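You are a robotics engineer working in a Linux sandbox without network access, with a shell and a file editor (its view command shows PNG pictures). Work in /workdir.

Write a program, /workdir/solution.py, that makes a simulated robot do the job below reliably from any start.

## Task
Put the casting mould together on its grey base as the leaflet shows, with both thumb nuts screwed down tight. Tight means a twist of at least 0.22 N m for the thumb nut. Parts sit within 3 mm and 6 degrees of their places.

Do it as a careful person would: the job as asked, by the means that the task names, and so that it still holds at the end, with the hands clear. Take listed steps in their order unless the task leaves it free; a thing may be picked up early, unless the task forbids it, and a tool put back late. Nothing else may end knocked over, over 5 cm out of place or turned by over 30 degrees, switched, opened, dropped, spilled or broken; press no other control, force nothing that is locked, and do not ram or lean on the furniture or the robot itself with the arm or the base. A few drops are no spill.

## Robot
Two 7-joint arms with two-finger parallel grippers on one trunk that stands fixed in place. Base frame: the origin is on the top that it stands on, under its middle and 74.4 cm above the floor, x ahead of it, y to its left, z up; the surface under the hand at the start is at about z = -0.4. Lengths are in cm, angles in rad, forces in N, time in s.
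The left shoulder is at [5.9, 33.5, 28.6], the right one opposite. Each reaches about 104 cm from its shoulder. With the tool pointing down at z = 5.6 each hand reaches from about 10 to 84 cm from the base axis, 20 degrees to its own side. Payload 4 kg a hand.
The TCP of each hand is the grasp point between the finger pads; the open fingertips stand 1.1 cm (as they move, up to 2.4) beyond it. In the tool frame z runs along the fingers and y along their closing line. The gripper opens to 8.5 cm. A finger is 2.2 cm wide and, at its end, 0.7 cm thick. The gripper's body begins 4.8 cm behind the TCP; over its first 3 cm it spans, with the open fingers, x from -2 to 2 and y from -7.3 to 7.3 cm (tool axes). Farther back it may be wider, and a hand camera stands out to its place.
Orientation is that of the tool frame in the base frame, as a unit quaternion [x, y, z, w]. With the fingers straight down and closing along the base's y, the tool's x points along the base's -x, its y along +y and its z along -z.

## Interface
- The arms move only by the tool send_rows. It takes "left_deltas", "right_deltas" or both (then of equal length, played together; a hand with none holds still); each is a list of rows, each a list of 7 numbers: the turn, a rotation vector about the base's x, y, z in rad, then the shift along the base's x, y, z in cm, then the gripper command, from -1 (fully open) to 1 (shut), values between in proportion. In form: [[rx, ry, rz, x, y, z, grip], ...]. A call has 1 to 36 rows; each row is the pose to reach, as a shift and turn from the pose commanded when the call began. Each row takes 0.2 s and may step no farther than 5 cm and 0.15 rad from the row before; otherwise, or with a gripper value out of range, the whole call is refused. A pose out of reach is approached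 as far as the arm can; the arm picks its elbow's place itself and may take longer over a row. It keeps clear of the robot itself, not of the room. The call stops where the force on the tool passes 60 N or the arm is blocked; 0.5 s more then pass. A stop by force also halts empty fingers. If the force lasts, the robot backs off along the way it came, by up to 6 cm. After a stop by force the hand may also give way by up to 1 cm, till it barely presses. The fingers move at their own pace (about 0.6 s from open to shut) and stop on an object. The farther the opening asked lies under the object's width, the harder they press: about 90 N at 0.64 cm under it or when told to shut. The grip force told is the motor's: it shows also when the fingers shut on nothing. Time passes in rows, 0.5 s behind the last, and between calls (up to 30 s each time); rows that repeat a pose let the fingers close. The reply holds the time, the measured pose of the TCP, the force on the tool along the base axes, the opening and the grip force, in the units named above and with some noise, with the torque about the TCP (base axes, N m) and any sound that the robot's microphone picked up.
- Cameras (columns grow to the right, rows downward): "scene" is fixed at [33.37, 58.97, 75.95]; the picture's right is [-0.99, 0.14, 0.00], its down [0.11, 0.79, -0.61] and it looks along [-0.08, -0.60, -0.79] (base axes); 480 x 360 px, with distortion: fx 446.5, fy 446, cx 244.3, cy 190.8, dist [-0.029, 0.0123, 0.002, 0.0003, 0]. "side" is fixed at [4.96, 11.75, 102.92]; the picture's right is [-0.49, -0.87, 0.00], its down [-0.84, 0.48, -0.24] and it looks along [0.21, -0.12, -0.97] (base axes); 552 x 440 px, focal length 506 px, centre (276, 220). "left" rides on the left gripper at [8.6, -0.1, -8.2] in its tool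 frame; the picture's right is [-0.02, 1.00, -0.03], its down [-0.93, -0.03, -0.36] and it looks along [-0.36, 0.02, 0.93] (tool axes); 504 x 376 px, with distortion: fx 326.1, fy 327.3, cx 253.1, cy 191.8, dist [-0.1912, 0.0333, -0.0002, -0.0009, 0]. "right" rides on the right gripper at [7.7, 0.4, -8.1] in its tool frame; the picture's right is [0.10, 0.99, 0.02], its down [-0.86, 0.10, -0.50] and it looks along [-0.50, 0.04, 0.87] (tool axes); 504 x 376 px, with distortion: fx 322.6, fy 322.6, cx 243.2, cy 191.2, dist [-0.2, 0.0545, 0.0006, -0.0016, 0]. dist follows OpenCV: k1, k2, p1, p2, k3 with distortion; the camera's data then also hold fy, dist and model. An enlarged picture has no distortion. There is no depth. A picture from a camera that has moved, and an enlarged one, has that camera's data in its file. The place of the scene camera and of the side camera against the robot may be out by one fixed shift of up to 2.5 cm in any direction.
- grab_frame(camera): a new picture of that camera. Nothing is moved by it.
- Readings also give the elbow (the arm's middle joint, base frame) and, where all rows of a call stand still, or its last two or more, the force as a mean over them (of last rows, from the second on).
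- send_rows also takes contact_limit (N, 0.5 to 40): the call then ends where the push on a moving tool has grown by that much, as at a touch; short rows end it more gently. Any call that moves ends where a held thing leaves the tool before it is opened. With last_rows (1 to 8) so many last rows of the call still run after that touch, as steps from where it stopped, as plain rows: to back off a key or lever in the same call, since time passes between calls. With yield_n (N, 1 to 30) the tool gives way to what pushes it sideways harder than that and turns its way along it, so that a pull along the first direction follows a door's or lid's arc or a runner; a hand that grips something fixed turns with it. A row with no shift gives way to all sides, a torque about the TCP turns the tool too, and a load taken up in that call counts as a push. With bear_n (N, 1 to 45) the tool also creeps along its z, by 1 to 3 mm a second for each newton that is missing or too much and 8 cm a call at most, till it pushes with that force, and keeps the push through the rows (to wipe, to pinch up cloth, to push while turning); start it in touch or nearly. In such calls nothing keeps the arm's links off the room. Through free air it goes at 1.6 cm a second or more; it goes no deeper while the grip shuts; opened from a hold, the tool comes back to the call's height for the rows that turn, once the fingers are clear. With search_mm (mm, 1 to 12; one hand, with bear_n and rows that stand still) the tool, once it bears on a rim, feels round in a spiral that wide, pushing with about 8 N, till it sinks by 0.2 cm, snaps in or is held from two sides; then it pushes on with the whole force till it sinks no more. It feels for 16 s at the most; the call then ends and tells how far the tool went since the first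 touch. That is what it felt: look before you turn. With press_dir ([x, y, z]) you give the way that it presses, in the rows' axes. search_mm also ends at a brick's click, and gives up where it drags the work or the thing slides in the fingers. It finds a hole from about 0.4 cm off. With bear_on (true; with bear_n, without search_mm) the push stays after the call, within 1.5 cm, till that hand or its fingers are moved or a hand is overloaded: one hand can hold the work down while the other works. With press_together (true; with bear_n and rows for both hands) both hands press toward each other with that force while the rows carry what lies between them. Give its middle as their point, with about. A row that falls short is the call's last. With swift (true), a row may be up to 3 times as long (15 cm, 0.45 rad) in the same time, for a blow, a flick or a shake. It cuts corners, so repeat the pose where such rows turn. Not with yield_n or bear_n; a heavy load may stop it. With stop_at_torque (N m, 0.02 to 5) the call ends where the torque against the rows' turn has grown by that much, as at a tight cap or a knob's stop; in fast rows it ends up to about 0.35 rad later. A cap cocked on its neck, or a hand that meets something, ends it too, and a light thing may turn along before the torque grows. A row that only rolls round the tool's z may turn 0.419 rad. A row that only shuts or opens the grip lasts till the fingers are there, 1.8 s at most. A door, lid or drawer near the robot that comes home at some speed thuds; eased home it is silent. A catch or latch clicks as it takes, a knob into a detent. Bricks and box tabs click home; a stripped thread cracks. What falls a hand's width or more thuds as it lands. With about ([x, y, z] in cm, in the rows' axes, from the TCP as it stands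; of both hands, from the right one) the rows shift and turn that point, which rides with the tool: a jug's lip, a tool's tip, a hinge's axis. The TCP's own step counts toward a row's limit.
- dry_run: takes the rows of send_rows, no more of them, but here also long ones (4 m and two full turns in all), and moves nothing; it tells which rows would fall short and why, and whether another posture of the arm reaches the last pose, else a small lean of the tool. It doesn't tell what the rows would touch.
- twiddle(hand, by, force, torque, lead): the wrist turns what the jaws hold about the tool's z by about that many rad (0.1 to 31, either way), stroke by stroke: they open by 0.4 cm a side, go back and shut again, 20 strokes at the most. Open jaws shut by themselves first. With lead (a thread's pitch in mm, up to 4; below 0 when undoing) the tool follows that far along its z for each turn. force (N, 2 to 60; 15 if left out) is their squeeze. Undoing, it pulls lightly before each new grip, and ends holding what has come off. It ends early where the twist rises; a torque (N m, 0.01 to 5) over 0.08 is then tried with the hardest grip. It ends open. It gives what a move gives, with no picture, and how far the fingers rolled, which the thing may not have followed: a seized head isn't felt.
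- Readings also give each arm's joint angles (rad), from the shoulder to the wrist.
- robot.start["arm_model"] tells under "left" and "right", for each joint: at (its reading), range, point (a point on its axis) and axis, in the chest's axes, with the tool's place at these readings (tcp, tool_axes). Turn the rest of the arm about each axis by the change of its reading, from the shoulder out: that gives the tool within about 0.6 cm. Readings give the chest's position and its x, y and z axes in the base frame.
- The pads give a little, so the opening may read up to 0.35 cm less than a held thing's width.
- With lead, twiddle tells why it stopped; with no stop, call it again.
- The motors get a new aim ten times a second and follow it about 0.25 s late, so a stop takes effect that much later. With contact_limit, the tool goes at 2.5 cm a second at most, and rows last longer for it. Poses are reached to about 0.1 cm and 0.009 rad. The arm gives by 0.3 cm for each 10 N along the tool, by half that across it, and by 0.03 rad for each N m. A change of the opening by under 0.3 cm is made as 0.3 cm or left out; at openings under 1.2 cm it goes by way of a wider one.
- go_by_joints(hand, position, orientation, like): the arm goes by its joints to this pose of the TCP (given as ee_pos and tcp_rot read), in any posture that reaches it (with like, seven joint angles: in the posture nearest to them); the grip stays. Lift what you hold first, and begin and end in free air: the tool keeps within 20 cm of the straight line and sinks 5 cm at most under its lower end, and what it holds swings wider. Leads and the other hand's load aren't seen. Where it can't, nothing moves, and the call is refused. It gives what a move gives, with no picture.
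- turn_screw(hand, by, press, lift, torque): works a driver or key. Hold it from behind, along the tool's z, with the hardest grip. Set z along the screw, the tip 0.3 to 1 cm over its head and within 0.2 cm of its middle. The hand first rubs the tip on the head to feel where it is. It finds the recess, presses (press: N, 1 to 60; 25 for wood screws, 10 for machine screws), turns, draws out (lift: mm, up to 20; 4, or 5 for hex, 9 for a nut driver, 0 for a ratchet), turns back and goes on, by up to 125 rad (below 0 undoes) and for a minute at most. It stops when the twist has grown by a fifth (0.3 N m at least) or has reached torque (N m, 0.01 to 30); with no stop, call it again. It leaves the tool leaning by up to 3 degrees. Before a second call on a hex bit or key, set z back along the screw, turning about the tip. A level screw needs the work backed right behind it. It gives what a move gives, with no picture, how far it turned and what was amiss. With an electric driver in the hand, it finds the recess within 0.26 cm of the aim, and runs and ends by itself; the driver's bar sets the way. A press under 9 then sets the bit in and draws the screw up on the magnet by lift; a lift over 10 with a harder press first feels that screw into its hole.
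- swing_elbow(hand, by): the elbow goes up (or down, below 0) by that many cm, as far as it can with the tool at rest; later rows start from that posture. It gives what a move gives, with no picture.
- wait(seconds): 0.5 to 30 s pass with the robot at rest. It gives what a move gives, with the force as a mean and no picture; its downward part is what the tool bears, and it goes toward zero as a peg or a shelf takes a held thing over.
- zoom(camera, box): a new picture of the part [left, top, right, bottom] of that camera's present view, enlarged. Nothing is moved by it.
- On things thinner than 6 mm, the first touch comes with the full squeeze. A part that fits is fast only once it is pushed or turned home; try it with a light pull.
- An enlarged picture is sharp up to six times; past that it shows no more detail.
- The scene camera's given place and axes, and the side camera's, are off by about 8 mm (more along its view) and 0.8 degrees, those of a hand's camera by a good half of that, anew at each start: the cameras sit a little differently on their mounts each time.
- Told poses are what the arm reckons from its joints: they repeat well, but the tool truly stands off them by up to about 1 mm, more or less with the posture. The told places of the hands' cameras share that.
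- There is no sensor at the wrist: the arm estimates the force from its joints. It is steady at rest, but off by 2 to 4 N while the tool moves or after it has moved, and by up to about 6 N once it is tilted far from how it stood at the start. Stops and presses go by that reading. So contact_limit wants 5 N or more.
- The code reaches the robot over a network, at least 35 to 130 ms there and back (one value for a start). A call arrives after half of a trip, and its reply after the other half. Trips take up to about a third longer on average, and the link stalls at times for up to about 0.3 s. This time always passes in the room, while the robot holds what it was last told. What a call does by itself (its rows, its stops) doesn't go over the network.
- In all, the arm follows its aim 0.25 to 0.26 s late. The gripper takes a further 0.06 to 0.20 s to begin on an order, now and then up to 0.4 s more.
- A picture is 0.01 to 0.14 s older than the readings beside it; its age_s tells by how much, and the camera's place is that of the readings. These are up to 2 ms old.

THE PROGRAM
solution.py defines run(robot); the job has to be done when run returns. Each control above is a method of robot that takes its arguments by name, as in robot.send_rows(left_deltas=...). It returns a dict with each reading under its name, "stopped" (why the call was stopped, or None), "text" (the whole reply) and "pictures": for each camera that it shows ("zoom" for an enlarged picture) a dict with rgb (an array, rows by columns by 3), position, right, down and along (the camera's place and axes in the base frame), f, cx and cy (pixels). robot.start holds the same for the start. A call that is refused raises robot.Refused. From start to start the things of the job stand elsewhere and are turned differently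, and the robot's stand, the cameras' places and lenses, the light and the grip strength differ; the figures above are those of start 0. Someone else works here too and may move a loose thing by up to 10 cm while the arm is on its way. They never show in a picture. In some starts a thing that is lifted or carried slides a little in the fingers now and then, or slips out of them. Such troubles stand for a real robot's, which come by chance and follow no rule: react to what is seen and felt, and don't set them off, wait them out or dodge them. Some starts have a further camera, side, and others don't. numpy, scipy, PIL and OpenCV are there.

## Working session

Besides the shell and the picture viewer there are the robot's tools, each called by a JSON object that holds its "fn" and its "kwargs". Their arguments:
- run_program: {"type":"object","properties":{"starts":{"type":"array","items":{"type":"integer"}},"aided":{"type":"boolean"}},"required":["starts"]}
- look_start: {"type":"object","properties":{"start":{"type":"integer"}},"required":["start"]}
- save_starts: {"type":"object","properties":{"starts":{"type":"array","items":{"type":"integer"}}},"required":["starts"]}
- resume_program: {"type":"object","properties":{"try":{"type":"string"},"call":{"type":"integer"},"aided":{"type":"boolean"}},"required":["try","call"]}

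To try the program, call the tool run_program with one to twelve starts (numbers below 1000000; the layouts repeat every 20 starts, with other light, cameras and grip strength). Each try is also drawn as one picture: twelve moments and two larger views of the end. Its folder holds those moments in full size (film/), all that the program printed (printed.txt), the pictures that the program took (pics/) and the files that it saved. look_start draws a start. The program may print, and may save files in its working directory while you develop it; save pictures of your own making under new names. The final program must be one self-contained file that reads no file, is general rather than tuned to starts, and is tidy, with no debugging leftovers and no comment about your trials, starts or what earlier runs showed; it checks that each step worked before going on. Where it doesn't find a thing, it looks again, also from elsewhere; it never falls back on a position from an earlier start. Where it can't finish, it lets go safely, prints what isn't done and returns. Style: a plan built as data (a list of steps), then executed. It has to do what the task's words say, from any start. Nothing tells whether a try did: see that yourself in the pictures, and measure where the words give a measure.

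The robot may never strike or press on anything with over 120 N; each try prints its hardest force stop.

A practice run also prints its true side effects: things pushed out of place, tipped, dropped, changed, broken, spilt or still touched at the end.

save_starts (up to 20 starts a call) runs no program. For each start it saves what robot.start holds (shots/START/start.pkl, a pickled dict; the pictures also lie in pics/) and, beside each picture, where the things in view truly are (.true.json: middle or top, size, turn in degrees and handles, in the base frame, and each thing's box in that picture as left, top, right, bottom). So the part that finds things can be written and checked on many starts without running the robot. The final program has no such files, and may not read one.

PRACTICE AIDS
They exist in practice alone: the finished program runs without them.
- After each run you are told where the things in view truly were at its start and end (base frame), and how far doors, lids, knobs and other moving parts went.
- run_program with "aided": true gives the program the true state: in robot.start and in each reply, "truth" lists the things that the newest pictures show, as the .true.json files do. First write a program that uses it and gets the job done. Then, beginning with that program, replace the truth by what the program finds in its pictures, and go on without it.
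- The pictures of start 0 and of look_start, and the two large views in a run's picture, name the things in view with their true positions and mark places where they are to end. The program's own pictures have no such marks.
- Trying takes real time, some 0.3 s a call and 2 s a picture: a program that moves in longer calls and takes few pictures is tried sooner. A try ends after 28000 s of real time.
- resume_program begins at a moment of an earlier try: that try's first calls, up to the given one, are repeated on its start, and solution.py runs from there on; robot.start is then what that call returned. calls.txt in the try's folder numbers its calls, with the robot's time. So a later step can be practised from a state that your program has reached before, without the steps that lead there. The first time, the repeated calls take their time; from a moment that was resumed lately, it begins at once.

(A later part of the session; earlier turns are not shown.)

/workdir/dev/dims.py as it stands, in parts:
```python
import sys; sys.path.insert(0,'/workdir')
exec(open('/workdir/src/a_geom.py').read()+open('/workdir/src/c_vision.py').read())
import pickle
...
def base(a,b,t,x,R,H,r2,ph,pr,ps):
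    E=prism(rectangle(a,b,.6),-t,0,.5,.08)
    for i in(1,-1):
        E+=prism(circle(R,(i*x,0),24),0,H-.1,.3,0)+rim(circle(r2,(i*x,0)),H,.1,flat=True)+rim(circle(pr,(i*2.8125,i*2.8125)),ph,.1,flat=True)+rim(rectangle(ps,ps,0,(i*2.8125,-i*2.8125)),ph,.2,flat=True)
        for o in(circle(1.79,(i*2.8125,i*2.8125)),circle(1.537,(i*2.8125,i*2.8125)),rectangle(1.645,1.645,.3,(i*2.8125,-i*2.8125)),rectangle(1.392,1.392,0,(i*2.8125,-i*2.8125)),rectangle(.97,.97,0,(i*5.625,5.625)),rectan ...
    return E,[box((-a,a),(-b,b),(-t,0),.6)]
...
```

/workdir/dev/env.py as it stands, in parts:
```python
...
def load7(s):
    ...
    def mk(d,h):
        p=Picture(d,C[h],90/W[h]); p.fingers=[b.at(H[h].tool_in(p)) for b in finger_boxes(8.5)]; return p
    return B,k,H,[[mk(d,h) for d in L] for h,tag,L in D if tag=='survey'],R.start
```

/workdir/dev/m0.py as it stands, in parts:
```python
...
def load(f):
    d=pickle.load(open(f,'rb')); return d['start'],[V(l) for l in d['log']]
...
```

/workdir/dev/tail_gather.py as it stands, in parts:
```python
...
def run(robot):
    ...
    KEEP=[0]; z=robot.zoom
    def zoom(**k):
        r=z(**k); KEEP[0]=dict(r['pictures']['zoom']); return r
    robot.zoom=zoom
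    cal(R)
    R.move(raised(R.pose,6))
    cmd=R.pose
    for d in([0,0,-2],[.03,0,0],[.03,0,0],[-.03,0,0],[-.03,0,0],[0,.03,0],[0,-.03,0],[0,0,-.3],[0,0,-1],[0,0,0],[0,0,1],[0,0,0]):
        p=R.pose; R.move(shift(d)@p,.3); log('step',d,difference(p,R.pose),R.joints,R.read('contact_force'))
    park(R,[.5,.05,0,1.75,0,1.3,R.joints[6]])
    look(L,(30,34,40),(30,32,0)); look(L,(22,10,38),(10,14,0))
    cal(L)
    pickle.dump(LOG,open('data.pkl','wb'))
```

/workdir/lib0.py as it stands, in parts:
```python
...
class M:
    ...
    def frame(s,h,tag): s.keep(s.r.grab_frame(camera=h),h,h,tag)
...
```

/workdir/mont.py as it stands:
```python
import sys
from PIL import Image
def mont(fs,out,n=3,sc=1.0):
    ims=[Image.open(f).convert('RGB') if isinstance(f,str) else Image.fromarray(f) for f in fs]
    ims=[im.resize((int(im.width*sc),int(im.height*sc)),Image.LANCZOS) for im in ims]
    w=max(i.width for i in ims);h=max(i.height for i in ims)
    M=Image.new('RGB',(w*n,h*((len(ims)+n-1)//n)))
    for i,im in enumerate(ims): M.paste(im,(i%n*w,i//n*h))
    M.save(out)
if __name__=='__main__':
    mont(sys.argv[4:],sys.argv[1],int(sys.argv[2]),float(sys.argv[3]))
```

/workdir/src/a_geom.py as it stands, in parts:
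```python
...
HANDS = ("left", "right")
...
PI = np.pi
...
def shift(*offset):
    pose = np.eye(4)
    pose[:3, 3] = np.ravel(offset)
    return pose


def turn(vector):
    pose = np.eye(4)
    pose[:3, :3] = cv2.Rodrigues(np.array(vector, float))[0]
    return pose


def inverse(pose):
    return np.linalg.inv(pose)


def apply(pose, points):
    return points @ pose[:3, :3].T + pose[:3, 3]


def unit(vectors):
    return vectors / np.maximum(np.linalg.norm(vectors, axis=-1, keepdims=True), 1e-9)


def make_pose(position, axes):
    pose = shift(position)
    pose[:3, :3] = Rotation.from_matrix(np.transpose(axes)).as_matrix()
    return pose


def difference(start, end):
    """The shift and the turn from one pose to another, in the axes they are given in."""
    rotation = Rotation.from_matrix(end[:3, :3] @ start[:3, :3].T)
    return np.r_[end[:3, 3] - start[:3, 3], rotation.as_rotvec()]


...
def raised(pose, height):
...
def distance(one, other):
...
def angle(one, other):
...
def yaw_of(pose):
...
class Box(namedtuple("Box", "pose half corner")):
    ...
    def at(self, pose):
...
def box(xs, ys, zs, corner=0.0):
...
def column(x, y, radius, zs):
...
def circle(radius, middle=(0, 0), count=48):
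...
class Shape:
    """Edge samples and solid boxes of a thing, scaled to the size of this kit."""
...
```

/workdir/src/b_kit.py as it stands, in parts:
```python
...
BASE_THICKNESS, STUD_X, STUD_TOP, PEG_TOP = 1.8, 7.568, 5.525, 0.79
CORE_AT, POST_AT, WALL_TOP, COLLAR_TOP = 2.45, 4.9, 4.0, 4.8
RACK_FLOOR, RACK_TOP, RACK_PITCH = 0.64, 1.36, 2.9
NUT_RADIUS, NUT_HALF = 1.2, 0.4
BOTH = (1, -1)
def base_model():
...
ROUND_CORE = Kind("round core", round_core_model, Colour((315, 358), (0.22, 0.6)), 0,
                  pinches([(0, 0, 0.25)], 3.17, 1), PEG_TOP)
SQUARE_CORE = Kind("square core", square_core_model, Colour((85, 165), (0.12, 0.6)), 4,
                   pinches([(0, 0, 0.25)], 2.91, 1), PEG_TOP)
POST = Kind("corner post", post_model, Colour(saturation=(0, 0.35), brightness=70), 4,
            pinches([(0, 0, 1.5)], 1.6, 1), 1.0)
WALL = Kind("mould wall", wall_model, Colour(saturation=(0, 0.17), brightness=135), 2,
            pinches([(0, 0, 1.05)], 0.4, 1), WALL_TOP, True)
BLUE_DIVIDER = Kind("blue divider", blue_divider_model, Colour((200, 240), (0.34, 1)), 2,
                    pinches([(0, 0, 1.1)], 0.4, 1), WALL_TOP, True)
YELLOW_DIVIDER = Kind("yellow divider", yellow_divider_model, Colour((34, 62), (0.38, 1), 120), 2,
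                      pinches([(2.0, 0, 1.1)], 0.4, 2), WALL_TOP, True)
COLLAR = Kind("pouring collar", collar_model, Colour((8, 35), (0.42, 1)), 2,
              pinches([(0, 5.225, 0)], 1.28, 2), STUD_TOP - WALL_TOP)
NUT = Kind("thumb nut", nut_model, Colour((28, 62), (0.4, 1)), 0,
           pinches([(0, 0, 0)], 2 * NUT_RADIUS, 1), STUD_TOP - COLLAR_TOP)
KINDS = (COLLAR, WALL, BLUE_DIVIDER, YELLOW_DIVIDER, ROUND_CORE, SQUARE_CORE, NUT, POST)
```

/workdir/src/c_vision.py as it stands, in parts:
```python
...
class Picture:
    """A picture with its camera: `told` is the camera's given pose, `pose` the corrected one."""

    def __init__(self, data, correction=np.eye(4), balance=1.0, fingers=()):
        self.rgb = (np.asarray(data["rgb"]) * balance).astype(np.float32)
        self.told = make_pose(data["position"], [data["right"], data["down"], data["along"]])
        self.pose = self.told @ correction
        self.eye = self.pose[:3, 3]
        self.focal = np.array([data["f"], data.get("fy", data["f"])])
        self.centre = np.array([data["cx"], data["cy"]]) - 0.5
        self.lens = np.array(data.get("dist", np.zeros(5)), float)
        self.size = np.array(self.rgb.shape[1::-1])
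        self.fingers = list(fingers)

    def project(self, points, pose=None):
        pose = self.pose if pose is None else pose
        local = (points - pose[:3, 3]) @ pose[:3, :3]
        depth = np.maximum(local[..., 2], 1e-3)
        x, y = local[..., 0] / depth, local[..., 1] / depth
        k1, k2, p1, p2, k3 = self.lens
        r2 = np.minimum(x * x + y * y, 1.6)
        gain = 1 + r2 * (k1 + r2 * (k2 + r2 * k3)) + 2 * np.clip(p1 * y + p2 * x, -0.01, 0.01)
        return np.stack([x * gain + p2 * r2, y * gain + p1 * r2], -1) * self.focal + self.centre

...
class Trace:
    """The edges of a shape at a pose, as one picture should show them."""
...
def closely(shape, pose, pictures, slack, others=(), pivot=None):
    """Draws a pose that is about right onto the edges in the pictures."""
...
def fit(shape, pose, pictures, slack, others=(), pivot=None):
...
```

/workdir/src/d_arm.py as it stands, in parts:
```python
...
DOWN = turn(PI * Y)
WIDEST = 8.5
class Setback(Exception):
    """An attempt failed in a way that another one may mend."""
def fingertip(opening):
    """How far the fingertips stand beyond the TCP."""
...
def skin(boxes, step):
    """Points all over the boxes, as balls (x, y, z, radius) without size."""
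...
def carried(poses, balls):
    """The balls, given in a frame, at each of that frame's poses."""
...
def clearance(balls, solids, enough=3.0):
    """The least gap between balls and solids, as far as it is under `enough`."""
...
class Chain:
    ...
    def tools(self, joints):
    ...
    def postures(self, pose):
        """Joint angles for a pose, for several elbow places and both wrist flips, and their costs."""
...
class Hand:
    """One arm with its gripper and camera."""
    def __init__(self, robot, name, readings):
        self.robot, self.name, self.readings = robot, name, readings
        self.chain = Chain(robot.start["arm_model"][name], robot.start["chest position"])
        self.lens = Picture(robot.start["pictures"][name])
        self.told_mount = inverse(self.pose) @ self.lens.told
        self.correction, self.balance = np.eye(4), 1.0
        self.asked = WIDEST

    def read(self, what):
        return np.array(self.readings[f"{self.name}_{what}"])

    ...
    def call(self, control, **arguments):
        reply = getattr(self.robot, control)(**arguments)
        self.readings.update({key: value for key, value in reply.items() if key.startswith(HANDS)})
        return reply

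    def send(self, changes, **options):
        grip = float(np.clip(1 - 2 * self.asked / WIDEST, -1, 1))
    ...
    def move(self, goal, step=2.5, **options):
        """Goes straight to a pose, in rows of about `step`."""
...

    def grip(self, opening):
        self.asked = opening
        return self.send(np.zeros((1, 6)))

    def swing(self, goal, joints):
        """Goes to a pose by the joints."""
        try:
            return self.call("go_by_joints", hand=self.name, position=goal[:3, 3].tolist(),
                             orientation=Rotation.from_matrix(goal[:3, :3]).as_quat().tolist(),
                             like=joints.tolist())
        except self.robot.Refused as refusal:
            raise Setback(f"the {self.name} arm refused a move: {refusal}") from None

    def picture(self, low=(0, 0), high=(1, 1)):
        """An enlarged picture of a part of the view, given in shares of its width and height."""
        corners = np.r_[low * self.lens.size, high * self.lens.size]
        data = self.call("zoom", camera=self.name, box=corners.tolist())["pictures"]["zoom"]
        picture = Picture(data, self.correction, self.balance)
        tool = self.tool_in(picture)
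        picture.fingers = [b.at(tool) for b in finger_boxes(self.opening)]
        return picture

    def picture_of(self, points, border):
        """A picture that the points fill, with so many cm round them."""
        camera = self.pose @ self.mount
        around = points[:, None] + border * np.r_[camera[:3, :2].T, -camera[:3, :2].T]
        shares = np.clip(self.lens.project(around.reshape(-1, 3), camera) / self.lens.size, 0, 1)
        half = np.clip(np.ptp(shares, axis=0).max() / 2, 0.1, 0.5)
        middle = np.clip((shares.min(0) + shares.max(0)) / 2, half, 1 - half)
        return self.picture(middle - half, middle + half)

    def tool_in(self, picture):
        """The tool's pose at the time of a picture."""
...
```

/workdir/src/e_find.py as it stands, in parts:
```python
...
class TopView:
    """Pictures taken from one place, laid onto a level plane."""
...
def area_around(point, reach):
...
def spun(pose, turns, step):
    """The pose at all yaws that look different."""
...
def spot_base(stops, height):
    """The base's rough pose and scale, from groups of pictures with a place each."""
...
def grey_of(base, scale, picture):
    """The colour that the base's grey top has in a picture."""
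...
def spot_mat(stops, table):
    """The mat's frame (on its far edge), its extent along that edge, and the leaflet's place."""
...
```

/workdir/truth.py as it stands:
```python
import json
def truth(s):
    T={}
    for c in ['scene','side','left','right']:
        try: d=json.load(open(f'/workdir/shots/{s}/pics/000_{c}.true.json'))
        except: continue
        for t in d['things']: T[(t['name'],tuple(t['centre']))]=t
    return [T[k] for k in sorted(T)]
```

View /workdir/v/a.png

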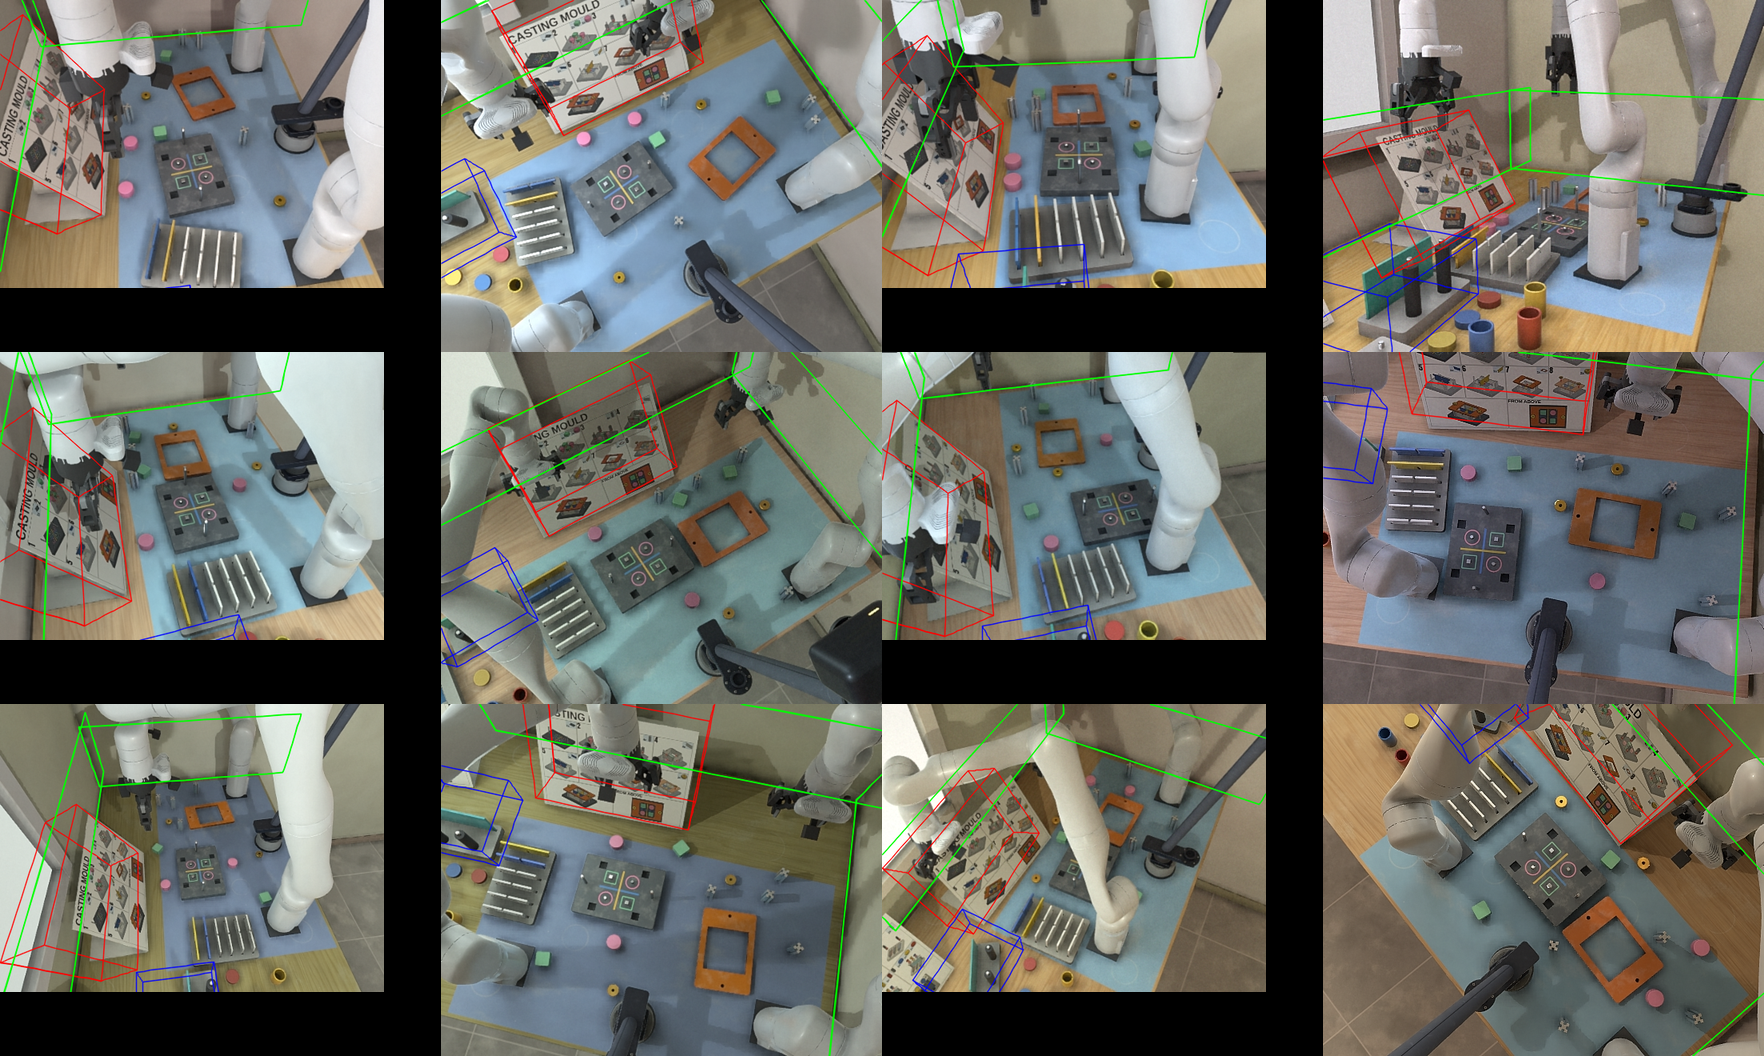

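```bash
cd /workdir && cat > src/f_scene.py <<'E'


# ---------------------------------------------------------------- the scene

@dataclass(eq=False)
class Part:
    """A thing on the table. Once it is fitted, `seat` is its pose in the base's frame."""
    kind: Kind
    shape: Shape
    pose: np.ndarray
    seat: np.ndarray = None

    def solids(self):
        return self.shape.solids(self.pose)

    def points(self):
        return apply(self.pose, self.shape.points)


class Scene:
    """What is known of the robot's surroundings."""

    def __init__(self, hands):
        self.stand = [column(0, 0, 5.5, (-2, 5.5)), column(0, 0, 4.3, (5, 10)),
                      box((-10, 6.5), (-3.3, 3.3), (8.5, 12.5)),
                      column(0, 0, 2.3, (0, 100)).at(shift(-1, 0, 11) @ turn(-0.3 * Y))]
        for x, y, _ in (hand.chain.points[0] for hand in hands):
            self.stand += [column(x, y, 4.8, (-2, 20)), column(x, y, 6.3, (20, 33.5)),
                           box((x - 5.4, x + 5.4), (y - 5.4, y + 5.4), (-2, 0.5)),
                           box((x - 7, x), (y - 2.8, y + 2.8), (-2, 11))]
        self.table, self.scale, self.base = 0.0, 1.25, None
        self.shapes, self.parts, self.slots = {}, [], []
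        self.furnish(turn(0.2 * Z) @ shift(46, 0, 0), (-36, 45), (3, 15))

    def furnish(self, mat, edges, leaflet):
        """Places the walls, the leaflet and the neighbour's things, which all go by the mat."""
        (right, left), (foot, middle) = edges, leaflet
        self.mat, self.edges = mat, edges
        sheet = box((0, 14), (-LEAFLET / 2 - 2, LEAFLET / 2 + 2), (0, 31))
        self.room = [solid.at(mat) for solid in (
            box((-120, 60), (right - 40, right - 3.2), (-80, 150)), box((23, 60), (-90, 120), (-80, 150)),
            box((-17, 6), (left + 1.5, left + 60), (0, 11.5)), box((-42, -17), (left + 1.5, left + 60), (0, 6)),
            sheet.at(shift(foot - 0.5, middle, 0) @ turn(0.42 * Y)))]

    def floor(self, height=0.0):
        return box((-60, 120), (-120, 120), (self.table - 30, self.table + height))

    def rack(self):
        k = self.scale
        return [box((-5.9 * k, 5.9 * k), (-2.0 * k, 2.0 * k), (0, RACK_TOP * k))
                .at(raised(slot, self.table - slot[2, 3])) for slot in self.slots]

    def things(self, without=None):
        return [solid for part in [self.base, *self.parts] if part not in (None, without)
                for solid in part.solids()]

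    def solids(self, without=None):
        return self.stand + self.room + self.rack() + self.things(without)

    def loose(self, kind):
        return [part for part in self.parts if part.kind is kind and part.seat is None]

    def move_base(self, pose):
        self.base.pose = pose
        for part in self.parts:
            if part.seat is not None:
                part.pose = pose @ part.seat


# ---------------------------------------------------------------- planning moves

CARRY_HEIGHT = 11.5
Stance = namedtuple("Stance", "cost pose joints")
Access = namedtuple("Access", "cost hover place")
Grasp = namedtuple("Grasp", "cost hand part grip width pick put")
NO_STANCE = Stance(np.inf, None, None)


def cheapest(options, default=None):
    return min((option for option in options if option and option.cost < np.inf),
               key=lambda option: option.cost, default=default)


def crowding(gap, least, ample):
    """The cost of passing things at this gap."""
    return np.inf if gap < least else 2 * max(ample - gap, 0) / (ample - least)


def twins(kind):
    """The turns that leave a part looking the same."""
    count = kind.turns or 16
    return [turn(2 * PI * i / count * Z) for i in range(count)]


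def grip_for(pinch, tilt, shape, scale):
    """The tool's pose in the part's frame, for a pinch with the tool leant about the closing line."""
    overlap = 0.85 - 0.6 * abs(np.sin(tilt))
    tip = shift(pinch.pose[:3, 3] * (scale - 1)) @ pinch.pose @ turn(tilt * Y) @ shift(overlap * Z)
    lowest = tip[2, 3] - 1.1 * abs(np.sin(tilt))
    return raised(tip, max(0.2 - shape.half[2] - lowest, 0)) @ shift(-fingertip(pinch.width * scale) * Z)


class Pilot:
    """Finds ways for the arms that keep clear of things, and moves them there."""

    def __init__(self, hands, scene):
        self.hands, self.scene = hands, scene
        self.random = np.random.default_rng(0)

    def other(self, hand):
        return self.hands[hand is self.hands[0]]

    def rest(self, hand):
        """The joint angles in which an arm is out of the other one's way."""
        heading = 1.0 if hand.name == "left" else yaw_of(self.scene.mat) + 0.1
        return np.array([-heading, -0.1, 0, 1.6, 0, 1.55, np.clip(hand.joints[6], -2.8, 2.8)])

    def obstacles(self, hand, without=None, other_joints=None):
        other = self.other(hand)
        balls = other.chain.balls(self.rest(other) if other_joints is None else other_joints)
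        return self.scene.solids(without) + [column(x, y, r + 2, (z - r - 2, z + r + 2)) for x, y, z, r in balls]

    def stance(self, hand, start, end, solids):
        """The best posture at `start` from which the tool can go straight to `end`."""
        (first, cost), (last, more) = hand.chain.postures(start), hand.chain.postures(end)
        costs = np.maximum(cost, more) + np.where(np.abs(first - last).max(1) < 1.0, 0, np.inf)
        best = NO_STANCE
        for i in np.argsort(costs):
            if costs[i] < best.cost:
                gap = clearance(hand.chain.balls(np.array([first[i], last[i]])), solids)
                best = cheapest([best, Stance(costs[i] + crowding(gap, 0.5, 3), start, first[i])], NO_STANCE)
        return best

    def viewpoint(self, hand, poses):
        """The stance, among tool poses, that is safe and soonest reached."""
        solids, balls = self.obstacles(hand) + [self.scene.floor(6)], hand.balls(hand.opening, 2.0)
        stances = [self.stance(hand, pose, pose, solids) for pose in poses
                   if clearance(carried([pose], balls), solids) > 2]
        return cheapest(s._replace(cost=s.cost + np.abs(s.joints - hand.joints).max())
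                        for s in stances if s.cost < np.inf)

    def access(self, hand, shape, place, grip, fingers, rise, solids):
        """How the hand gets at a part in a place: from a hover, with the last `rise` straight down."""
        tool = place @ grip
        if tool[2, 2] > -0.45:
            return None
        out = Z - tool[:3, 2]
        climb = self.scene.table + CARRY_HEIGHT - apply(place, shape.points)[:, 2].min() - rise
        path = [raised(tool, rise * t) for t in (0, 0.5, 1)]
        path += [shift(out / out[2] * max(climb, 1) * t) @ path[-1] for t in (0.3, 0.65, 1)]
        hover = self.stance(hand, path[-1], tool, solids)
        if hover.cost == np.inf or clearance(carried([tool], fingers), [self.scene.floor()]) < 0.1:
            return None
        cost = (hover.cost + 1.5 * np.arccos(min(-tool[2, 2], 1))
                + crowding(clearance(carried(path, fingers), solids, 1.0), 0.15, 1.0)
                + crowding(clearance(carried(path[3:], skin(shape.solids(inverse(grip)), 1.0)), solids, 0.6), 0, 0.6))
        return Access(cost, hover, place)

    def grasp(self, parts, places, rise):
        """The best way to take one of the parts to one of the places, or None."""
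        kind, shape, best = parts[0].kind, parts[0].shape, None
        for tilt, hand, pinch in itertools.product(np.radians([0, 15, -15, 30, -30, 45, -45, 58, -58]),
                                                   self.hands, kind.pinches):
            if best and best.cost < 3 * abs(tilt) + 0.6:
                continue
            grip, width = grip_for(pinch, tilt, shape, self.scene.scale), pinch.width * self.scene.scale
            fingers = hand.balls(width + 1.2, 0.7)
            for part in parts:
                solids = self.obstacles(hand, part)

                def ways(poses, height):
                    found = [self.access(hand, shape, pose @ twin, grip, fingers, height, solids)
                             for pose in poses for twin in twins(kind)]
                    return [way for way in found if way and way.cost < (best.cost if best else np.inf)]

                picks = ways([part.pose], 3.0)
                for pick, put in itertools.product(picks, picks and ways(places, rise)):
                    travel = np.abs(np.diff([hand.joints, pick.hover.joints, put.hover.joints], axis=0)).max(1)
                    cost = pick.cost + put.cost + travel @ (0.1, 0.2)
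                    best = cheapest([best, Grasp(cost, hand, part, grip, width, pick, put)])
        return best

    def go(self, hand, stance):
        """Parks the other arm and takes this one to a stance."""
        other = self.other(hand)
        joints = self.rest(other)
        pose = other.chain.tools(joints[None])[0]
        if distance(pose, other.pose) > 3:
            self.detour(other, Stance(0, pose, joints))
        self.detour(hand, stance)

    def detour(self, hand, stance):
        """Swings the arm to a stance, by way of other postures where the direct way isn't free."""
        solids = self.obstacles(hand, hand.load, self.other(hand).joints) + [self.scene.floor(7)]
        balls = hand.balls(hand.opening, 2.0)
        if hand.load:
            balls = np.vstack([balls, skin(hand.load.shape.solids(inverse(hand.hold)), 1.5)])

        def gap(joints):
            return clearance(np.vstack([hand.chain.balls(joints), carried(hand.chain.tools(joints), balls)]), solids)

        start, end = hand.joints, stance.joints
        needed = min(gap(np.array([start, end])) - 0.4, 2.0)
        for attempt in range(150):
            swerve = self.random.normal(0, 0.1 + 0.003 * attempt, 7)
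            shares = [(0.5,), (0.25,), (0.75,), (0.1, 0.9)][attempt % 4] if attempt else ()
            stations = [np.clip(start + share * (end - start) + swerve, *(hand.chain.limits * 0.95).T)
                        for share in shares]
            way = np.vstack([np.linspace(a, b, int(np.abs((b - a) * (3, 3, 3, 3, 2, 2, 1)).max() / 0.2) + 2)
                             for a, b in zip([start, *stations], [*stations, end])])
            if gap(way) >= needed:
                for joints in stations:
                    hand.swing(hand.chain.tools(joints[None])[0], joints)
                hand.swing(stance.pose, end)
                return
        raise Setback(f"the {hand.name} arm found no free way")
E
cat > src/g_job.py <<'E'


# ---------------------------------------------------------------- looking

# Where the cameras stand and what they look at, to cover the table.
LOOKOUTS = [("right", (32, -14, 40), (30, -24)), ("right", (22, -8, 38), (10, -14)),
            ("right", (32, 5, 40), (34, 5)), ("left", (30, 34, 40), (30, 32)),
            ("left", (22, 10, 38), (10, 14))]
MORE_LOOKOUTS = [("right", (28, -28, 36), (24, -38)), ("right", (38, -20, 36), (44, -24)),
                 ("left", (36, 22, 36), (42, 24)), ("left", (22, 48, 36), (8, 46))]
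# The last joint's angle, the tool's lean and its height over the base, for calibration.
CALIBRATION_VIEWS = [(2.4, 0, 20), (2.4, 0, 12), (1.2, 0.5, 12), (0, 0, 12), (0, -0.45, 14), (-1.6, 0.2, 12)]


class Eyes:
    """Finds things with the hand cameras and keeps the scene up to date."""

    def __init__(self, hands, scene, pilot):
        self.hands, self.scene, self.pilot = hands, scene, pilot

    def overview(self, name, eye, target):
        """Four enlarged pictures from about that place; none if the arm can't get there."""
        hand = self.hands[HANDS.index(name)]
        along = unit(np.r_[target, 0.0] - eye)
        rights = [unit(np.cross((np.cos(a), np.sin(a), 0), along)) for a in np.arange(12) * PI / 6]
        stance = self.pilot.viewpoint(hand, [make_pose(eye, [right, np.cross(along, right), along])
                                             @ inverse(hand.mount) for right in rights])
        if not stance:
            return []
        self.pilot.go(hand, stance)
        return [hand.picture(low, low + 0.52) for low in 0.48 * np.array([(0, 0), (1, 0), (0, 1), (1, 1)])]

    def survey(self):
        """Finds the base and the mat, calibrates the cameras, and notes where the parts lie."""
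        scene = self.scene
        stops = [pictures for lookout in LOOKOUTS if (pictures := self.overview(*lookout))]
        found, scale = spot_base(stops[-3:], 1.8)
        if found.support < 0.5:
            raise Setback("the base was not found")
        scene.base, scene.scale = Part(None, Shape(*base_model(), scale), found.pose), scale
        scene.furnish(*spot_mat(stops, scene.table - 0.5))
        self.calibrate()
        for picture in itertools.chain(*stops):
            picture.hand.correct(picture)
        scene.furnish(*spot_mat(stops, scene.table))
        scene.shapes = {kind: Shape(*kind.model(), scene.scale) for kind in KINDS}
        for kind in KINDS:
            self.spot(kind, stops)

    def calibrate(self):
        scene, sightings = self.scene, []
        for hand in self.hands[::-1]:
            greys = []
            for view in CALIBRATION_VIEWS[::1 if hand.joints[6] > 0.4 else -1]:
                stance = self.calibration_stance(hand, *view)
                if not stance:
                    continue
                self.pilot.go(hand, stance)
                picture = hand.picture_of(scene.base.pose[None, :3, 3], 9)
                found = fit(scene.base.shape, scene.base.pose, [picture], (1.2, 1.2, 1.8, 0.02, 0.02, 0.06))
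                found = closely(scene.base.shape, found.pose, [picture], (1, 1, 1, 0.1, 0.1, 0.1))
                if found.support > 0.75:
                    sightings.append((hand.name, picture.told, inverse(picture.pose) @ found.pose))
                    greys.append(grey_of(found.pose, scene.scale, picture))
            if len(greys) < 3:
                raise Setback(f"the {hand.name} camera saw too little of the base")
            hand.balance = hand.balance * 90 / np.median(greys, 0)
        pose, scene.scale, corrections = calibrate(sightings, scene.scale)
        scene.base = Part(None, Shape(*base_model(), scene.scale), pose)
        scene.table = pose[2, 3] - BASE_THICKNESS * scene.scale
        for hand in self.hands:
            hand.correction = corrections[hand.name]

    def calibration_stance(self, hand, roll, tilt, height):
        middle = self.scene.base.pose[:3, 3]
        sideways = np.cross(Z, unit((middle - hand.chain.points[0]) * (1, 1, 0)))
        for lean in (0, 0.3, 0.6):
            poses = [shift(middle + height * Z) @ turn(lean * sideways) @ turn(yaw * Z) @ DOWN @ turn(tilt * Y)
                     for yaw in np.arange(16) * PI / 8]
            stances = [self.pilot.viewpoint(hand, [pose]) for pose in poses]
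            stance = cheapest(s._replace(cost=abs(s.joints[6] - roll)) for s in stances if s)
            if stance and stance.cost < 0.7:
                return stance
        return None

    def spot(self, kind, stops):
        """Adds the missing parts of a kind to the scene, as far as the pictures show them."""
        scene, shape = self.scene, self.scene.shapes[kind]
        height = scene.table + shape.half[2] + kind.plate * RACK_FLOOR * scene.scale
        level, radius = height + shape.half[2], np.linalg.norm(shape.half[:2])
        cell = np.clip(radius / 30, 0.12, 0.3)
        hidden = [scene.floor(RACK_TOP * scene.scale)] if kind.plate else []
        found = []
        for pictures in stops:
            view = TopView(pictures, level, cell, area_around(pictures[0].eye, 38))
            matches = view.matches(shape, spun(shift(height * Z), kind.turns, 2 * cell / radius), level, kind.colour)
            for score, pose in [match for match in matches if self.vacant(kind, match[1])][:6]:
                result = fit(shape, pose, pictures, (0.25, 0.25, 0.1, 0, 0, 0.3 / radius),
                             hidden + scene.things() + scene.stand)
                if result.support > 0.78 and result.share > 0.4:
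                    found.append((score + result.support, result.pose))
        for _, pose in sorted(found, key=lambda pair: -pair[0]):
            if sum(part.kind is kind for part in scene.parts) < needed(kind) and self.vacant(kind, pose):
                scene.parts.append(Part(kind, shape, pose))
                if kind.plate:
                    scene.slots.append(pose)

    def vacant(self, kind, pose):
        """Whether a part can be here: not in another thing, nor among the neighbour's round caps."""
        if kind.turns == 0 and (inverse(self.scene.mat) @ pose)[1, 3] > self.scene.edges[1]:
            return False
        return clearance(np.array([[*pose[:3, 3], 0.7]]), self.scene.things() + self.scene.stand) > 0

    def refit(self, part, picture, slack, pivot=None):
        others = self.scene.things(part) + self.scene.rack() + self.scene.stand
        return fit(part.shape, part.pose, [picture], slack, others, pivot)

    def check_loose(self, hand, part, slack):
        """Looks whether a part still lies where it lay, and notes its exact place."""
        found = self.refit(part, hand.picture_of(part.points(), 1 + slack), (slack, slack, 0.15, 0, 0, 0.1))
        if found.support < 0.6:
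            self.scene.parts.remove(part)
            raise Setback(f"a {part.kind.name} is not where it was")
        part.pose = found.pose

    def check_held(self, hand, place, slack):
        """Measures the part in the fingers, and the base under it, with the same camera."""
        part, scene = hand.load, self.scene
        picture = hand.picture_of(part.points(), 0.5 + slack)
        tool = hand.tool_in(picture)
        pads = tool @ shift(0, 0, 1.5)
        found = self.refit(part, picture, (slack, 0.15, slack, 0.03, 0.4 * slack, 0.02 * bool(part.kind.turns)), pads)
        if found.support < 0.5:
            raise Setback(f"the {part.kind.name} does not show in the fingers")
        hand.hold, part.pose = inverse(found.pose) @ tool, found.pose
        foot = shift(*place[:2, 3], scene.base.pose[2, 3])
        picture = hand.picture_of(foot[None, :3, 3], 7)
        found = self.refit(scene.base, picture, (slack, slack, 0.2, 0.002, 0.002, 0.05 * slack), foot)
        if found.support < 0.5:
            raise Setback("the base is not where it was")
        scene.move_base(found.pose)


# ---------------------------------------------------------------- the work

class Worker:
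    """Carries out the steps of the plan."""

    def __init__(self, robot):
        readings = dict(robot.start)
        self.hands = [Hand(robot, name, readings) for name in HANDS]
        self.scene = Scene(self.hands)
        self.pilot = Pilot(self.hands, self.scene)
        self.eyes = Eyes(self.hands, self.scene, self.pilot)

    def look_over(self, step):
        self.eyes.survey()

    def open_seats(self, step):
        seats = [shift(np.multiply(seat[:3], self.scene.scale)) @ turn(seat[3] * Z) for seat in step.seats]
        taken = [part.seat for part in self.scene.parts if part.kind is step.kind and part.seat is not None]
        return [seat for seat in seats if all(distance(seat, other) > 1 for other in taken)]

    def fill_seats(self, step):
        scene, kind = self.scene, step.kind
        while seats := self.open_seats(step):
            for lookout in MORE_LOOKOUTS + LOOKOUTS:
                if not scene.loose(kind) and (pictures := self.eyes.overview(*lookout)):
                    self.eyes.spot(kind, [pictures])
            if not scene.loose(kind):
                raise Setback(f"no {kind.name} was found")
            grasp = self.pilot.grasp(scene.loose(kind), [scene.base.pose @ seat for seat in seats],
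                                     kind.entry * scene.scale + 1.5)
            if not grasp:
                raise Setback(f"no {kind.name} can be reached")
            seat = inverse(scene.base.pose) @ grasp.put.place
            self.pick(grasp)
            self.insert(grasp, seat)

    def pick(self, grasp):
        hand, part = grasp.hand, grasp.part
        part.pose = grasp.pick.place
        self.pilot.go(hand, grasp.pick.hover)
        hand.grip(grasp.width + 1.2)
        self.eyes.check_loose(hand, part, 0.6)
        hand.move(raised(part.pose @ grasp.grip, 3))
        self.eyes.check_loose(hand, part, 0.3)
        hand.move(raised(part.pose @ grasp.grip, 2.5))
        hand.move(part.pose @ grasp.grip, 0.3, contact_limit=8)
        hand.grip(max(grasp.width - 0.5, 0))
        hand.load, hand.hold = part, grasp.grip
        hand.move(raised(hand.pose, 3), 0.8)
        hand.move(grasp.pick.hover.pose, 2)
        if abs(hand.opening - grasp.width + 0.1) > 0.3:
            hand.load = None
            raise Setback(f"the {part.kind.name} is not in the fingers")

    def insert(self, grasp, seat):
        hand, part, scene = grasp.hand, grasp.part, self.scene
        entry = part.kind.entry * scene.scale
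        self.pilot.go(hand, grasp.put.hover)
        self.eyes.check_held(hand, scene.base.pose @ seat, 0.6)
        hand.move(raised(scene.base.pose @ seat, entry + 1.5) @ hand.hold, 1.5)
        for _ in range(3):
            hand.settle(raised(scene.base.pose @ seat, entry + 0.3) @ hand.hold)
            self.eyes.check_held(hand, scene.base.pose @ seat, 0.25)
            hand.settle(raised(scene.base.pose @ seat, entry + 0.2) @ hand.hold)
            hand.move(raised(hand.pose, -entry - 0.45), 0.15, contact_limit=7)
            if (inverse(scene.base.pose) @ part.pose)[2, 3] - seat[2, 3] < 0.2 or part.kind is NUT:
                break
        else:
            hand.send(np.zeros((4, 6)), bear_n=8, search_mm=3)
            hand.move(raised(hand.pose, (scene.base.pose @ seat)[2, 3] - part.pose[2, 3] - 0.25), 0.15, contact_limit=7)
        if part.kind is NUT:
            for _ in range(3):
                reply = hand.call("twiddle", hand=hand.name, by=25, force=15, torque=0.3, lead=1.0)
                if "twist" in reply["text"]:
                    break
        hand.load, part.seat = None, seat
        hand.grip(grasp.width + 1.0)
        hand.move(raised(hand.pose, 3), 1)
        part.pose = scene.base.pose @ seat
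        self.eyes.refit(part, hand.picture_of(part.points(), 1.5), (0.3, 0.3, 0.3, 0.03, 0.03, 0.05))
        hand.move(grasp.put.hover.pose)


# ---------------------------------------------------------------- the plan
# A seat is (x, y, z, yaw) in the base's frame, in the kit's proportions.

Step = namedtuple("Step", "what action kind seats", defaults=(None, ()))
PLAN = [
    Step("look over the table", Worker.look_over),
    Step("set the square cores on their pegs", Worker.fill_seats, SQUARE_CORE,
         [(i * CORE_AT, -i * CORE_AT, 0.88, 0) for i in BOTH]),
    Step("set the round cores on their pegs", Worker.fill_seats, ROUND_CORE,
         [(i * CORE_AT, i * CORE_AT, 0.88, 0) for i in BOTH]),
    Step("stand the posts in their sockets", Worker.fill_seats, POST,
         [(i * POST_AT, j * POST_AT, 1.5, 0) for i in BOTH for j in BOTH]),
    Step("slide the walls into the posts", Worker.fill_seats, WALL,
         [(0, i * POST_AT, 2, 0) for i in BOTH] + [(i * POST_AT, 0, 2, PI / 2) for i in BOTH]),
    Step("hang the blue divider in the walls", Worker.fill_seats, BLUE_DIVIDER, [(0, 0, 2, 0)]),
    Step("cross it with the yellow divider", Worker.fill_seats, YELLOW_DIVIDER, [(0, 0, 2, PI / 2)]),
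    Step("lay the collar over the studs", Worker.fill_seats, COLLAR, [(0, 0, WALL_TOP + 0.4, 0)]),
    Step("screw the thumb nuts down tight", Worker.fill_seats, NUT,
         [(i * STUD_X, 0, COLLAR_TOP + NUT_HALF, 0) for i in BOTH]),
]


def needed(kind):
    return sum(len(step.seats) for step in PLAN if step.kind is kind)


def run(robot):
    worker = Worker(robot)
    for step in PLAN:
        for _ in range(3):
            try:
                step.action(worker, step)
                break
            except Setback as setback:
                print(setback)
                if any(hand.load for hand in worker.hands):
                    return
        else:
            return
E
python3 - <<'E'
p='/workdir/src/c_vision.py'; s=open(p).read()
old=s[s.index('    def __init__(self, data, correction'):s.index('    def project(self')]
new='''    def __init__(self, data, hand=None):
        self.hand, self.fingers = hand, []
        self.raw = np.asarray(data["rgb"])
        self.rgb = self.raw.astype(np.float32)
        self.pose = self.told = make_pose(data["position"], [data["right"], data["down"], data["along"]])
        self.focal = np.array([data["f"], data.get("fy", data["f"])])
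        self.centre = np.array([data["cx"], data["cy"]]) - 0.5
        self.lens = np.array(data.get("dist", np.zeros(5)), float)
        self.size = np.array(self.raw.shape[1::-1])

    @property
    def eye(self):
        return self.pose[:3, 3]

'''
s=s.replace(old,new); open(p,'w').write(s)
p='/workdir/src/d_arm.py'; s=open(p).read()
s=s.replace('''        self.asked = WIDEST

    def read''','''        self.asked = WIDEST
        self.load, self.hold = None, None  # the part in the fingers, and the tool's pose in its frame

    def read''')
s=s.replace('''if key.startswith(HANDS)})
''','''if key.startswith(HANDS)})
        if self.load:
            self.load.pose = self.pose @ inverse(self.hold)
''')
s=s.replace('''    def grip(self, opening):''','''    def settle(self, goal):
        """Goes to a pose near by as exactly as the arm can."""
        for _ in range(4):
            if distance(self.pose, goal) > 0.015 or angle(self.pose, goal) > 0.002:
                self.move(goal, 0.8)

    def grip(self, opening):''')
s=s.replace('''            return self.call("go_by_joints", hand=self.name, position=goal[:3, 3].tolist(),
                             orientation=Rotation.from_matrix(goal[:3, :3]).as_quat().tolist(),
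                             like=joints.tolist())
''','''            reply = self.call("go_by_joints", hand=self.name, position=goal[:3, 3].tolist(),
                              orientation=Rotation.from_matrix(goal[:3, :3]).as_quat().tolist(),
                              like=joints.tolist())
''').replace('''{refusal}") from None
''','''{refusal}") from None
        if reply["stopped"] or distance(self.pose, goal) > 2:
            raise Setback(f"the {self.name} arm stopped on its way: {reply['stopped']}")
''')
s=s.replace('''        picture = Picture(data, self.correction, self.balance)
        tool''','''        picture = Picture(data, self)
        self.correct(picture)
        tool''')
s=s.replace('''    def picture_of(self, points, border):''','''    def correct(self, picture):
        picture.pose = picture.told @ self.correction
        picture.rgb = (picture.raw * self.balance).astype(np.float32)

    def picture_of(self, points, border):''')
s=s.replace('''        return self.picture(middle - half''','''        time.sleep(0.15)
        return self.picture(middle - half''')
s=s.replace("def picture(self, low=(0, 0), high=(1, 1)):","def picture(self, low, high):")
open(p,'w').write(s)
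E
cat > dev/tail_log.py <<'E'


# ======== DEV ONLY
import pickle, traceback, sys, os
np.set_printoptions(suppress=True, linewidth=200, precision=3)
_S = dict(n=0, t=0.0, k=0, W=None, keep=[])
def log(*a): open('log.txt', 'a').write('%d %.0f ' % (_S['n'], _S['t']) + ' '.join(map(str, a)) + '\n')
def f2(v, d=2): return ','.join(('%.' + str(d) + 'f') % x for x in np.ravel(v))
_call = Hand.call
def _logged(self, control, **a):
    _S['n'] += 1
    try: r = _call(self, control, **a)
    except Exception as e:
        log('REFUSED', control, e); raise
    _S['t'] = r.get('t', _S['t'])
    if control == 'zoom': _S['last'] = r['pictures']['zoom']; return r
    o = {k: v for k, v in a.items() if k not in ('hand', 'position', 'orientation', 'like') and 'deltas' not in k}
    rows = a.get(self.name + '_deltas')
    extra = [l for l in r['text'].split('\n') if not l.startswith(('left_', 'right_', 't:', 'chest')) and l.strip()]
    log(' ', self.name[0].upper(), control[:5], ('%dx %s' % (len(rows), f2(rows[-1][3:6]))) if rows else '', o or '', '->', f2(self.pose[:3, 3]),
        'F', f2(self.read('contact_force'), 0), 'w %.2f g %.0f' % (self.opening, self.read('grasp_force')),
        ('q ' + f2(self.joints) + ' dq %.2f' % np.abs(self.joints - a['like']).max()) if 'like' in a else '', 'T ' + f2(self.read('ft_torque')) if o else '', ' | '.join(extra)[:420])
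    return r
Hand.call = _logged
def _overlay(shape, pose, p, others, text):
    t = Trace(shape, pose, p, others, pose); im = np.ascontiguousarray(p.raw.copy())
    for u, w in zip(t.pixels, t.weights): cv2.circle(im, tuple((u * 16).astype(int)), 14, (255, 0, 0) if w == 1 else (0, 255, 0), -1, cv2.LINE_AA, 4)
    cv2.putText(im, text, (4, 18), 0, .6, (255, 255, 0), 2)
    _S['k'] += 1; cv2.imwrite('o%04d_%03d.jpg' % (_S['n'], _S['k']), im[..., ::-1], [1, 85])
_refit = Eyes.refit
def _refit2(self, part, picture, slack, pivot=None):
    f = _refit(self, part, picture, slack, pivot); name = part.kind.name if part.kind else 'base'
    d = difference(part.pose, f.pose); R = picture.hand.pose[:3, :3]
    log('fit', sys._getframe(1).f_code.co_name, name, 'sup %.2f sh %.2f' % (f.support, f.share), 'd(tool)', f2(d[:3] @ R), f2(d[3:] @ R, 3), 'at', f2(f.pose[:3, 3]))
    others = self.scene.things(part) + self.scene.rack() + self.scene.stand
    _overlay(part.shape, f.pose, picture, others, '%d %s %.2f' % (_S['n'], name, f.support))
    _S['keep'].append(dict(n=_S['n'], name=name, fn=sys._getframe(1).f_code.co_name, prior=part.pose, pose=f.pose, slack=slack, pivot=pivot, others=[tuple(b) for b in others], scale=self.scene.scale,
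                           cam=picture.pose, told=picture.told, focal=picture.focal, centre=picture.centre, fingers=[tuple(b) for b in picture.fingers], balance=picture.hand.balance, tool=picture.hand.tool_in(picture), support=f.support))
    return f
Eyes.refit = _refit2
_grasp = Pilot.grasp
def _grasp2(self, *a, **k):
    t = time.process_time(); g = _grasp(self, *a, **k)
    log('GRASP', a[0][0].kind.name, 'none' if not g else '%s cost %.2f (%.2f %.2f) tilt %.0f from %s to %s' % (g.hand.name, g.cost, g.pick.cost, g.put.cost, np.degrees(np.arcsin(g.grip[2, 0])), f2(g.pick.place[:3, 3], 1), f2(g.put.place[:3, 3], 1)), 'cpu %.1f' % (time.process_time() - t))
    return g
Pilot.grasp = _grasp2
_spot = Eyes.spot
def _spot2(self, kind, stops, *a, **k):
    t = time.process_time(); r = _spot(self, kind, stops, *a, **k)
    log('SPOT', kind.name, [f2(p.pose[:3, 3], 1) for p in self.scene.loose(kind)], 'k %.4f table %.2f cpu %.1f' % (self.scene.scale, self.scene.table, time.process_time() - t)); return r
Eyes.spot = _spot2
_sinit = Setback.__init__
def _sinit2(self, *a): _sinit(self, *a); log('SETBACK', *a)
Setback.__init__ = _sinit2
_run = run
def run(robot):
    try: _run(robot)
    except Exception: log(traceback.format_exc()); print(traceback.format_exc()[-700:])
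    pickle.dump(_S['keep'], open('fits.pkl', 'wb')); log('END cpu %.0f' % time.process_time())
E
cd dev; python3 - <<'E'
s=open('env.py').read()
s=s.replace("p=Picture(d,C[h],90/W[h]); p.fingers","H[h].correction,H[h].balance=C[h],90/W[h]; p=Picture(d,H[h]); H[h].correct(p); p.fingers")
open('env.py','w').write(s)
E
cat > plan_test.py <<'E'
from env import *
# offline planner test on true layouts
MATS={}
def setup(s):
    class R: start=pickle.load(open(f'/workdir/shots/{s}/start.pkl','rb'))
    w=Worker(R); sc=w.scene; T=truth(s); b=[t for t in T if t['name']=='mould base'][0]
    k=sc.scale=b['size'][0]/18.52; sc.table=b['foot_top_z'][0]
    sc.base=Part(None,Shape(*base_model(),k),shift(*b['centre'][:2],sc.table+1.8*k)@turn(np.radians(b['yaw'])*Z))
    sc.shapes={K:Shape(*K.model(),k) for K in KINDS}
    for K in KINDS:
        for t in T:
            if t['name']==K.name:
                P=shift(*t['centre'][:2],sc.table+sc.shapes[K].half[2]+K.plate*RACK_FLOOR*k)@turn(np.radians(t['yaw'])*Z); sc.parts.append(Part(K,sc.shapes[K],P))
                if K.plate: sc.slots.append(P)
    far=max(p.pose[0,3] for p in sc.parts if p.pose[1,3]>0 )+2
    sc.furnish(shift(far,0,sc.table),(min(-41,min(p.pose[1,3] for p in sc.parts)-3),max(p[1,3] for p in sc.slots)+6),(3,12))
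    return w
if __name__=='__main__':
  for s in map(int,sys.argv[1:]):
    w=setup(s); sc=w.scene; out=[]; t=time.time()
    for step in PLAN[1:-1]:
        while (seats:=w.open_seats(step)) and sc.loose(step.kind):
            g=w.pilot.grasp(sc.loose(step.kind),[sc.base.pose@x for x in seats],step.kind.entry*sc.scale+1.5)
            if not g: out.append('FAIL %s %s'%(step.kind.name,[p.pose[:2,3].round() for p in sc.loose(step.kind)])); break
            tilt=np.degrees(np.arcsin(g.grip[2,0]))
            out.append(g.hand.name[0]+('%d'%tilt if abs(tilt)>1 else '')+(':%.1f'%g.cost if g.cost>2.5 else ''))
            g.part.pose=g.put.place; g.part.seat=inverse(sc.base.pose)@g.put.place; g.hand.readings[g.hand.name+'_joint angles']=g.put.hover.joints
        out.append('|')
    print(s,' '.join(out),'%.0fs'%(time.time()-t),flush=True)
E
(python3 plan_test.py $(seq 0 9) > /tmp/a.txt 2>&1 &  python3 plan_test.py $(seq 10 19) > /tmp/b.txt 2>&1; wait); cat /tmp/a.txt /tmp/b.txt
```

```text
0 r r-15 | r r | r l r-15 r-30:2.6 | r r r14:3.5 r14:3.1 | l | l | l | 6s
1 r r-15 | r14 FAIL round core [array([43., -0.])] | r l-15 r-15 r-15:2.9 | r14 r14 r29:3.9 l44:5.8 | l:2.7 | l | l | 10s
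2 r l | r l | l r r l29:3.2 | r14 r r14:3.3 r-15:3.4 | l | l | l | 6s
3 r r | r l | l r r l-15 | r14 l-30:3.1 r29:3.9 l44:4.3 | l-15 | l | r | 6s
4 r l | r r-15 | l l r r | r r r44:3.6 r-30:5.0 | l-15 | r | l | 5s
5 r l-15:2.8 | r r | l r r l29:3.0 | r14 r14 r44:5.4 FAIL mould wall [array([31., 38.])] | l | l | l | 6s
6 r r | r r | r r r-15 r-30:3.5 | r14 r14:2.7 r29:3.8 l29:4.3 | l | l | l | 7s
7 r r | l l | l r r r-45:3.3 | r r r29:4.4 r29:4.1 | l | l | l | 6s
8 l l | l l-15 | l r r-15 l-15 | r r FAIL mould wall [array([30., 30.]), array([34., 31.])] | l-15 | l-30:2.6 | l | 5s
9 r r | r FAIL round core [array([40., -0.])] | r l r l-15 | r14 r14 r-15:3.5 r29:5.6 | r14 | l | l | 7s
10 r r-15 | r r-15 | r r r-15 l-30:5.0 | r14 r-15 r-15:3.9 r44:5.3 | r29:2.9 | r14 | r | 8s
11 r-15:3.8 r44:6.0 | l r | r r r r-15 | r14 r14 r14:3.7 l44:6.2 | l:2.5 | l | l | 8s
12 l-15 l | l r | r r l-15 r29 | r14 r14 r29:5.6 FAIL mould wall [array([14., 34.])] | r14 | r14 | l | 6s
13 r r | r r | r l r r-58:6.0 | r14 r14 FAIL mould wall [array([14., 37.]), array([18., 37.])] | r14 | r14 | l | 4s
14 r FAIL square core [array([41., 44.])] | r r | r l r r-15 | r14 r14 r29:4.3 l44:6.4 | r14 | r-15 | r | 5s
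15 r r | l r | l r r14 l-30:2.8 | r14 r14 r29:5.6 FAIL mould wall [array([15., 38.])] | r14 | r14 | l | 5s
16 r l:3.6 | r r | r l l-15 l-30:2.8 | r14 r14 r29:4.2 l44:4.4 | l | l | r | 6s
17 r r | r r | r l14 l-15 r-15 | r14 r14 r-30:4.3 l44:5.4 | r14 | l | l | 6s
18 r r-15 | l l-15:3.3 | l l l FAIL corner post [array([41., -8.])] | r r r44:4.0 r29:4.5 | l14 | r | l | 7s
19 r r | l r | l r r r-45:2.9 | l r14 r29:4.0 r29:4.0 | l | l | l | 6s
```

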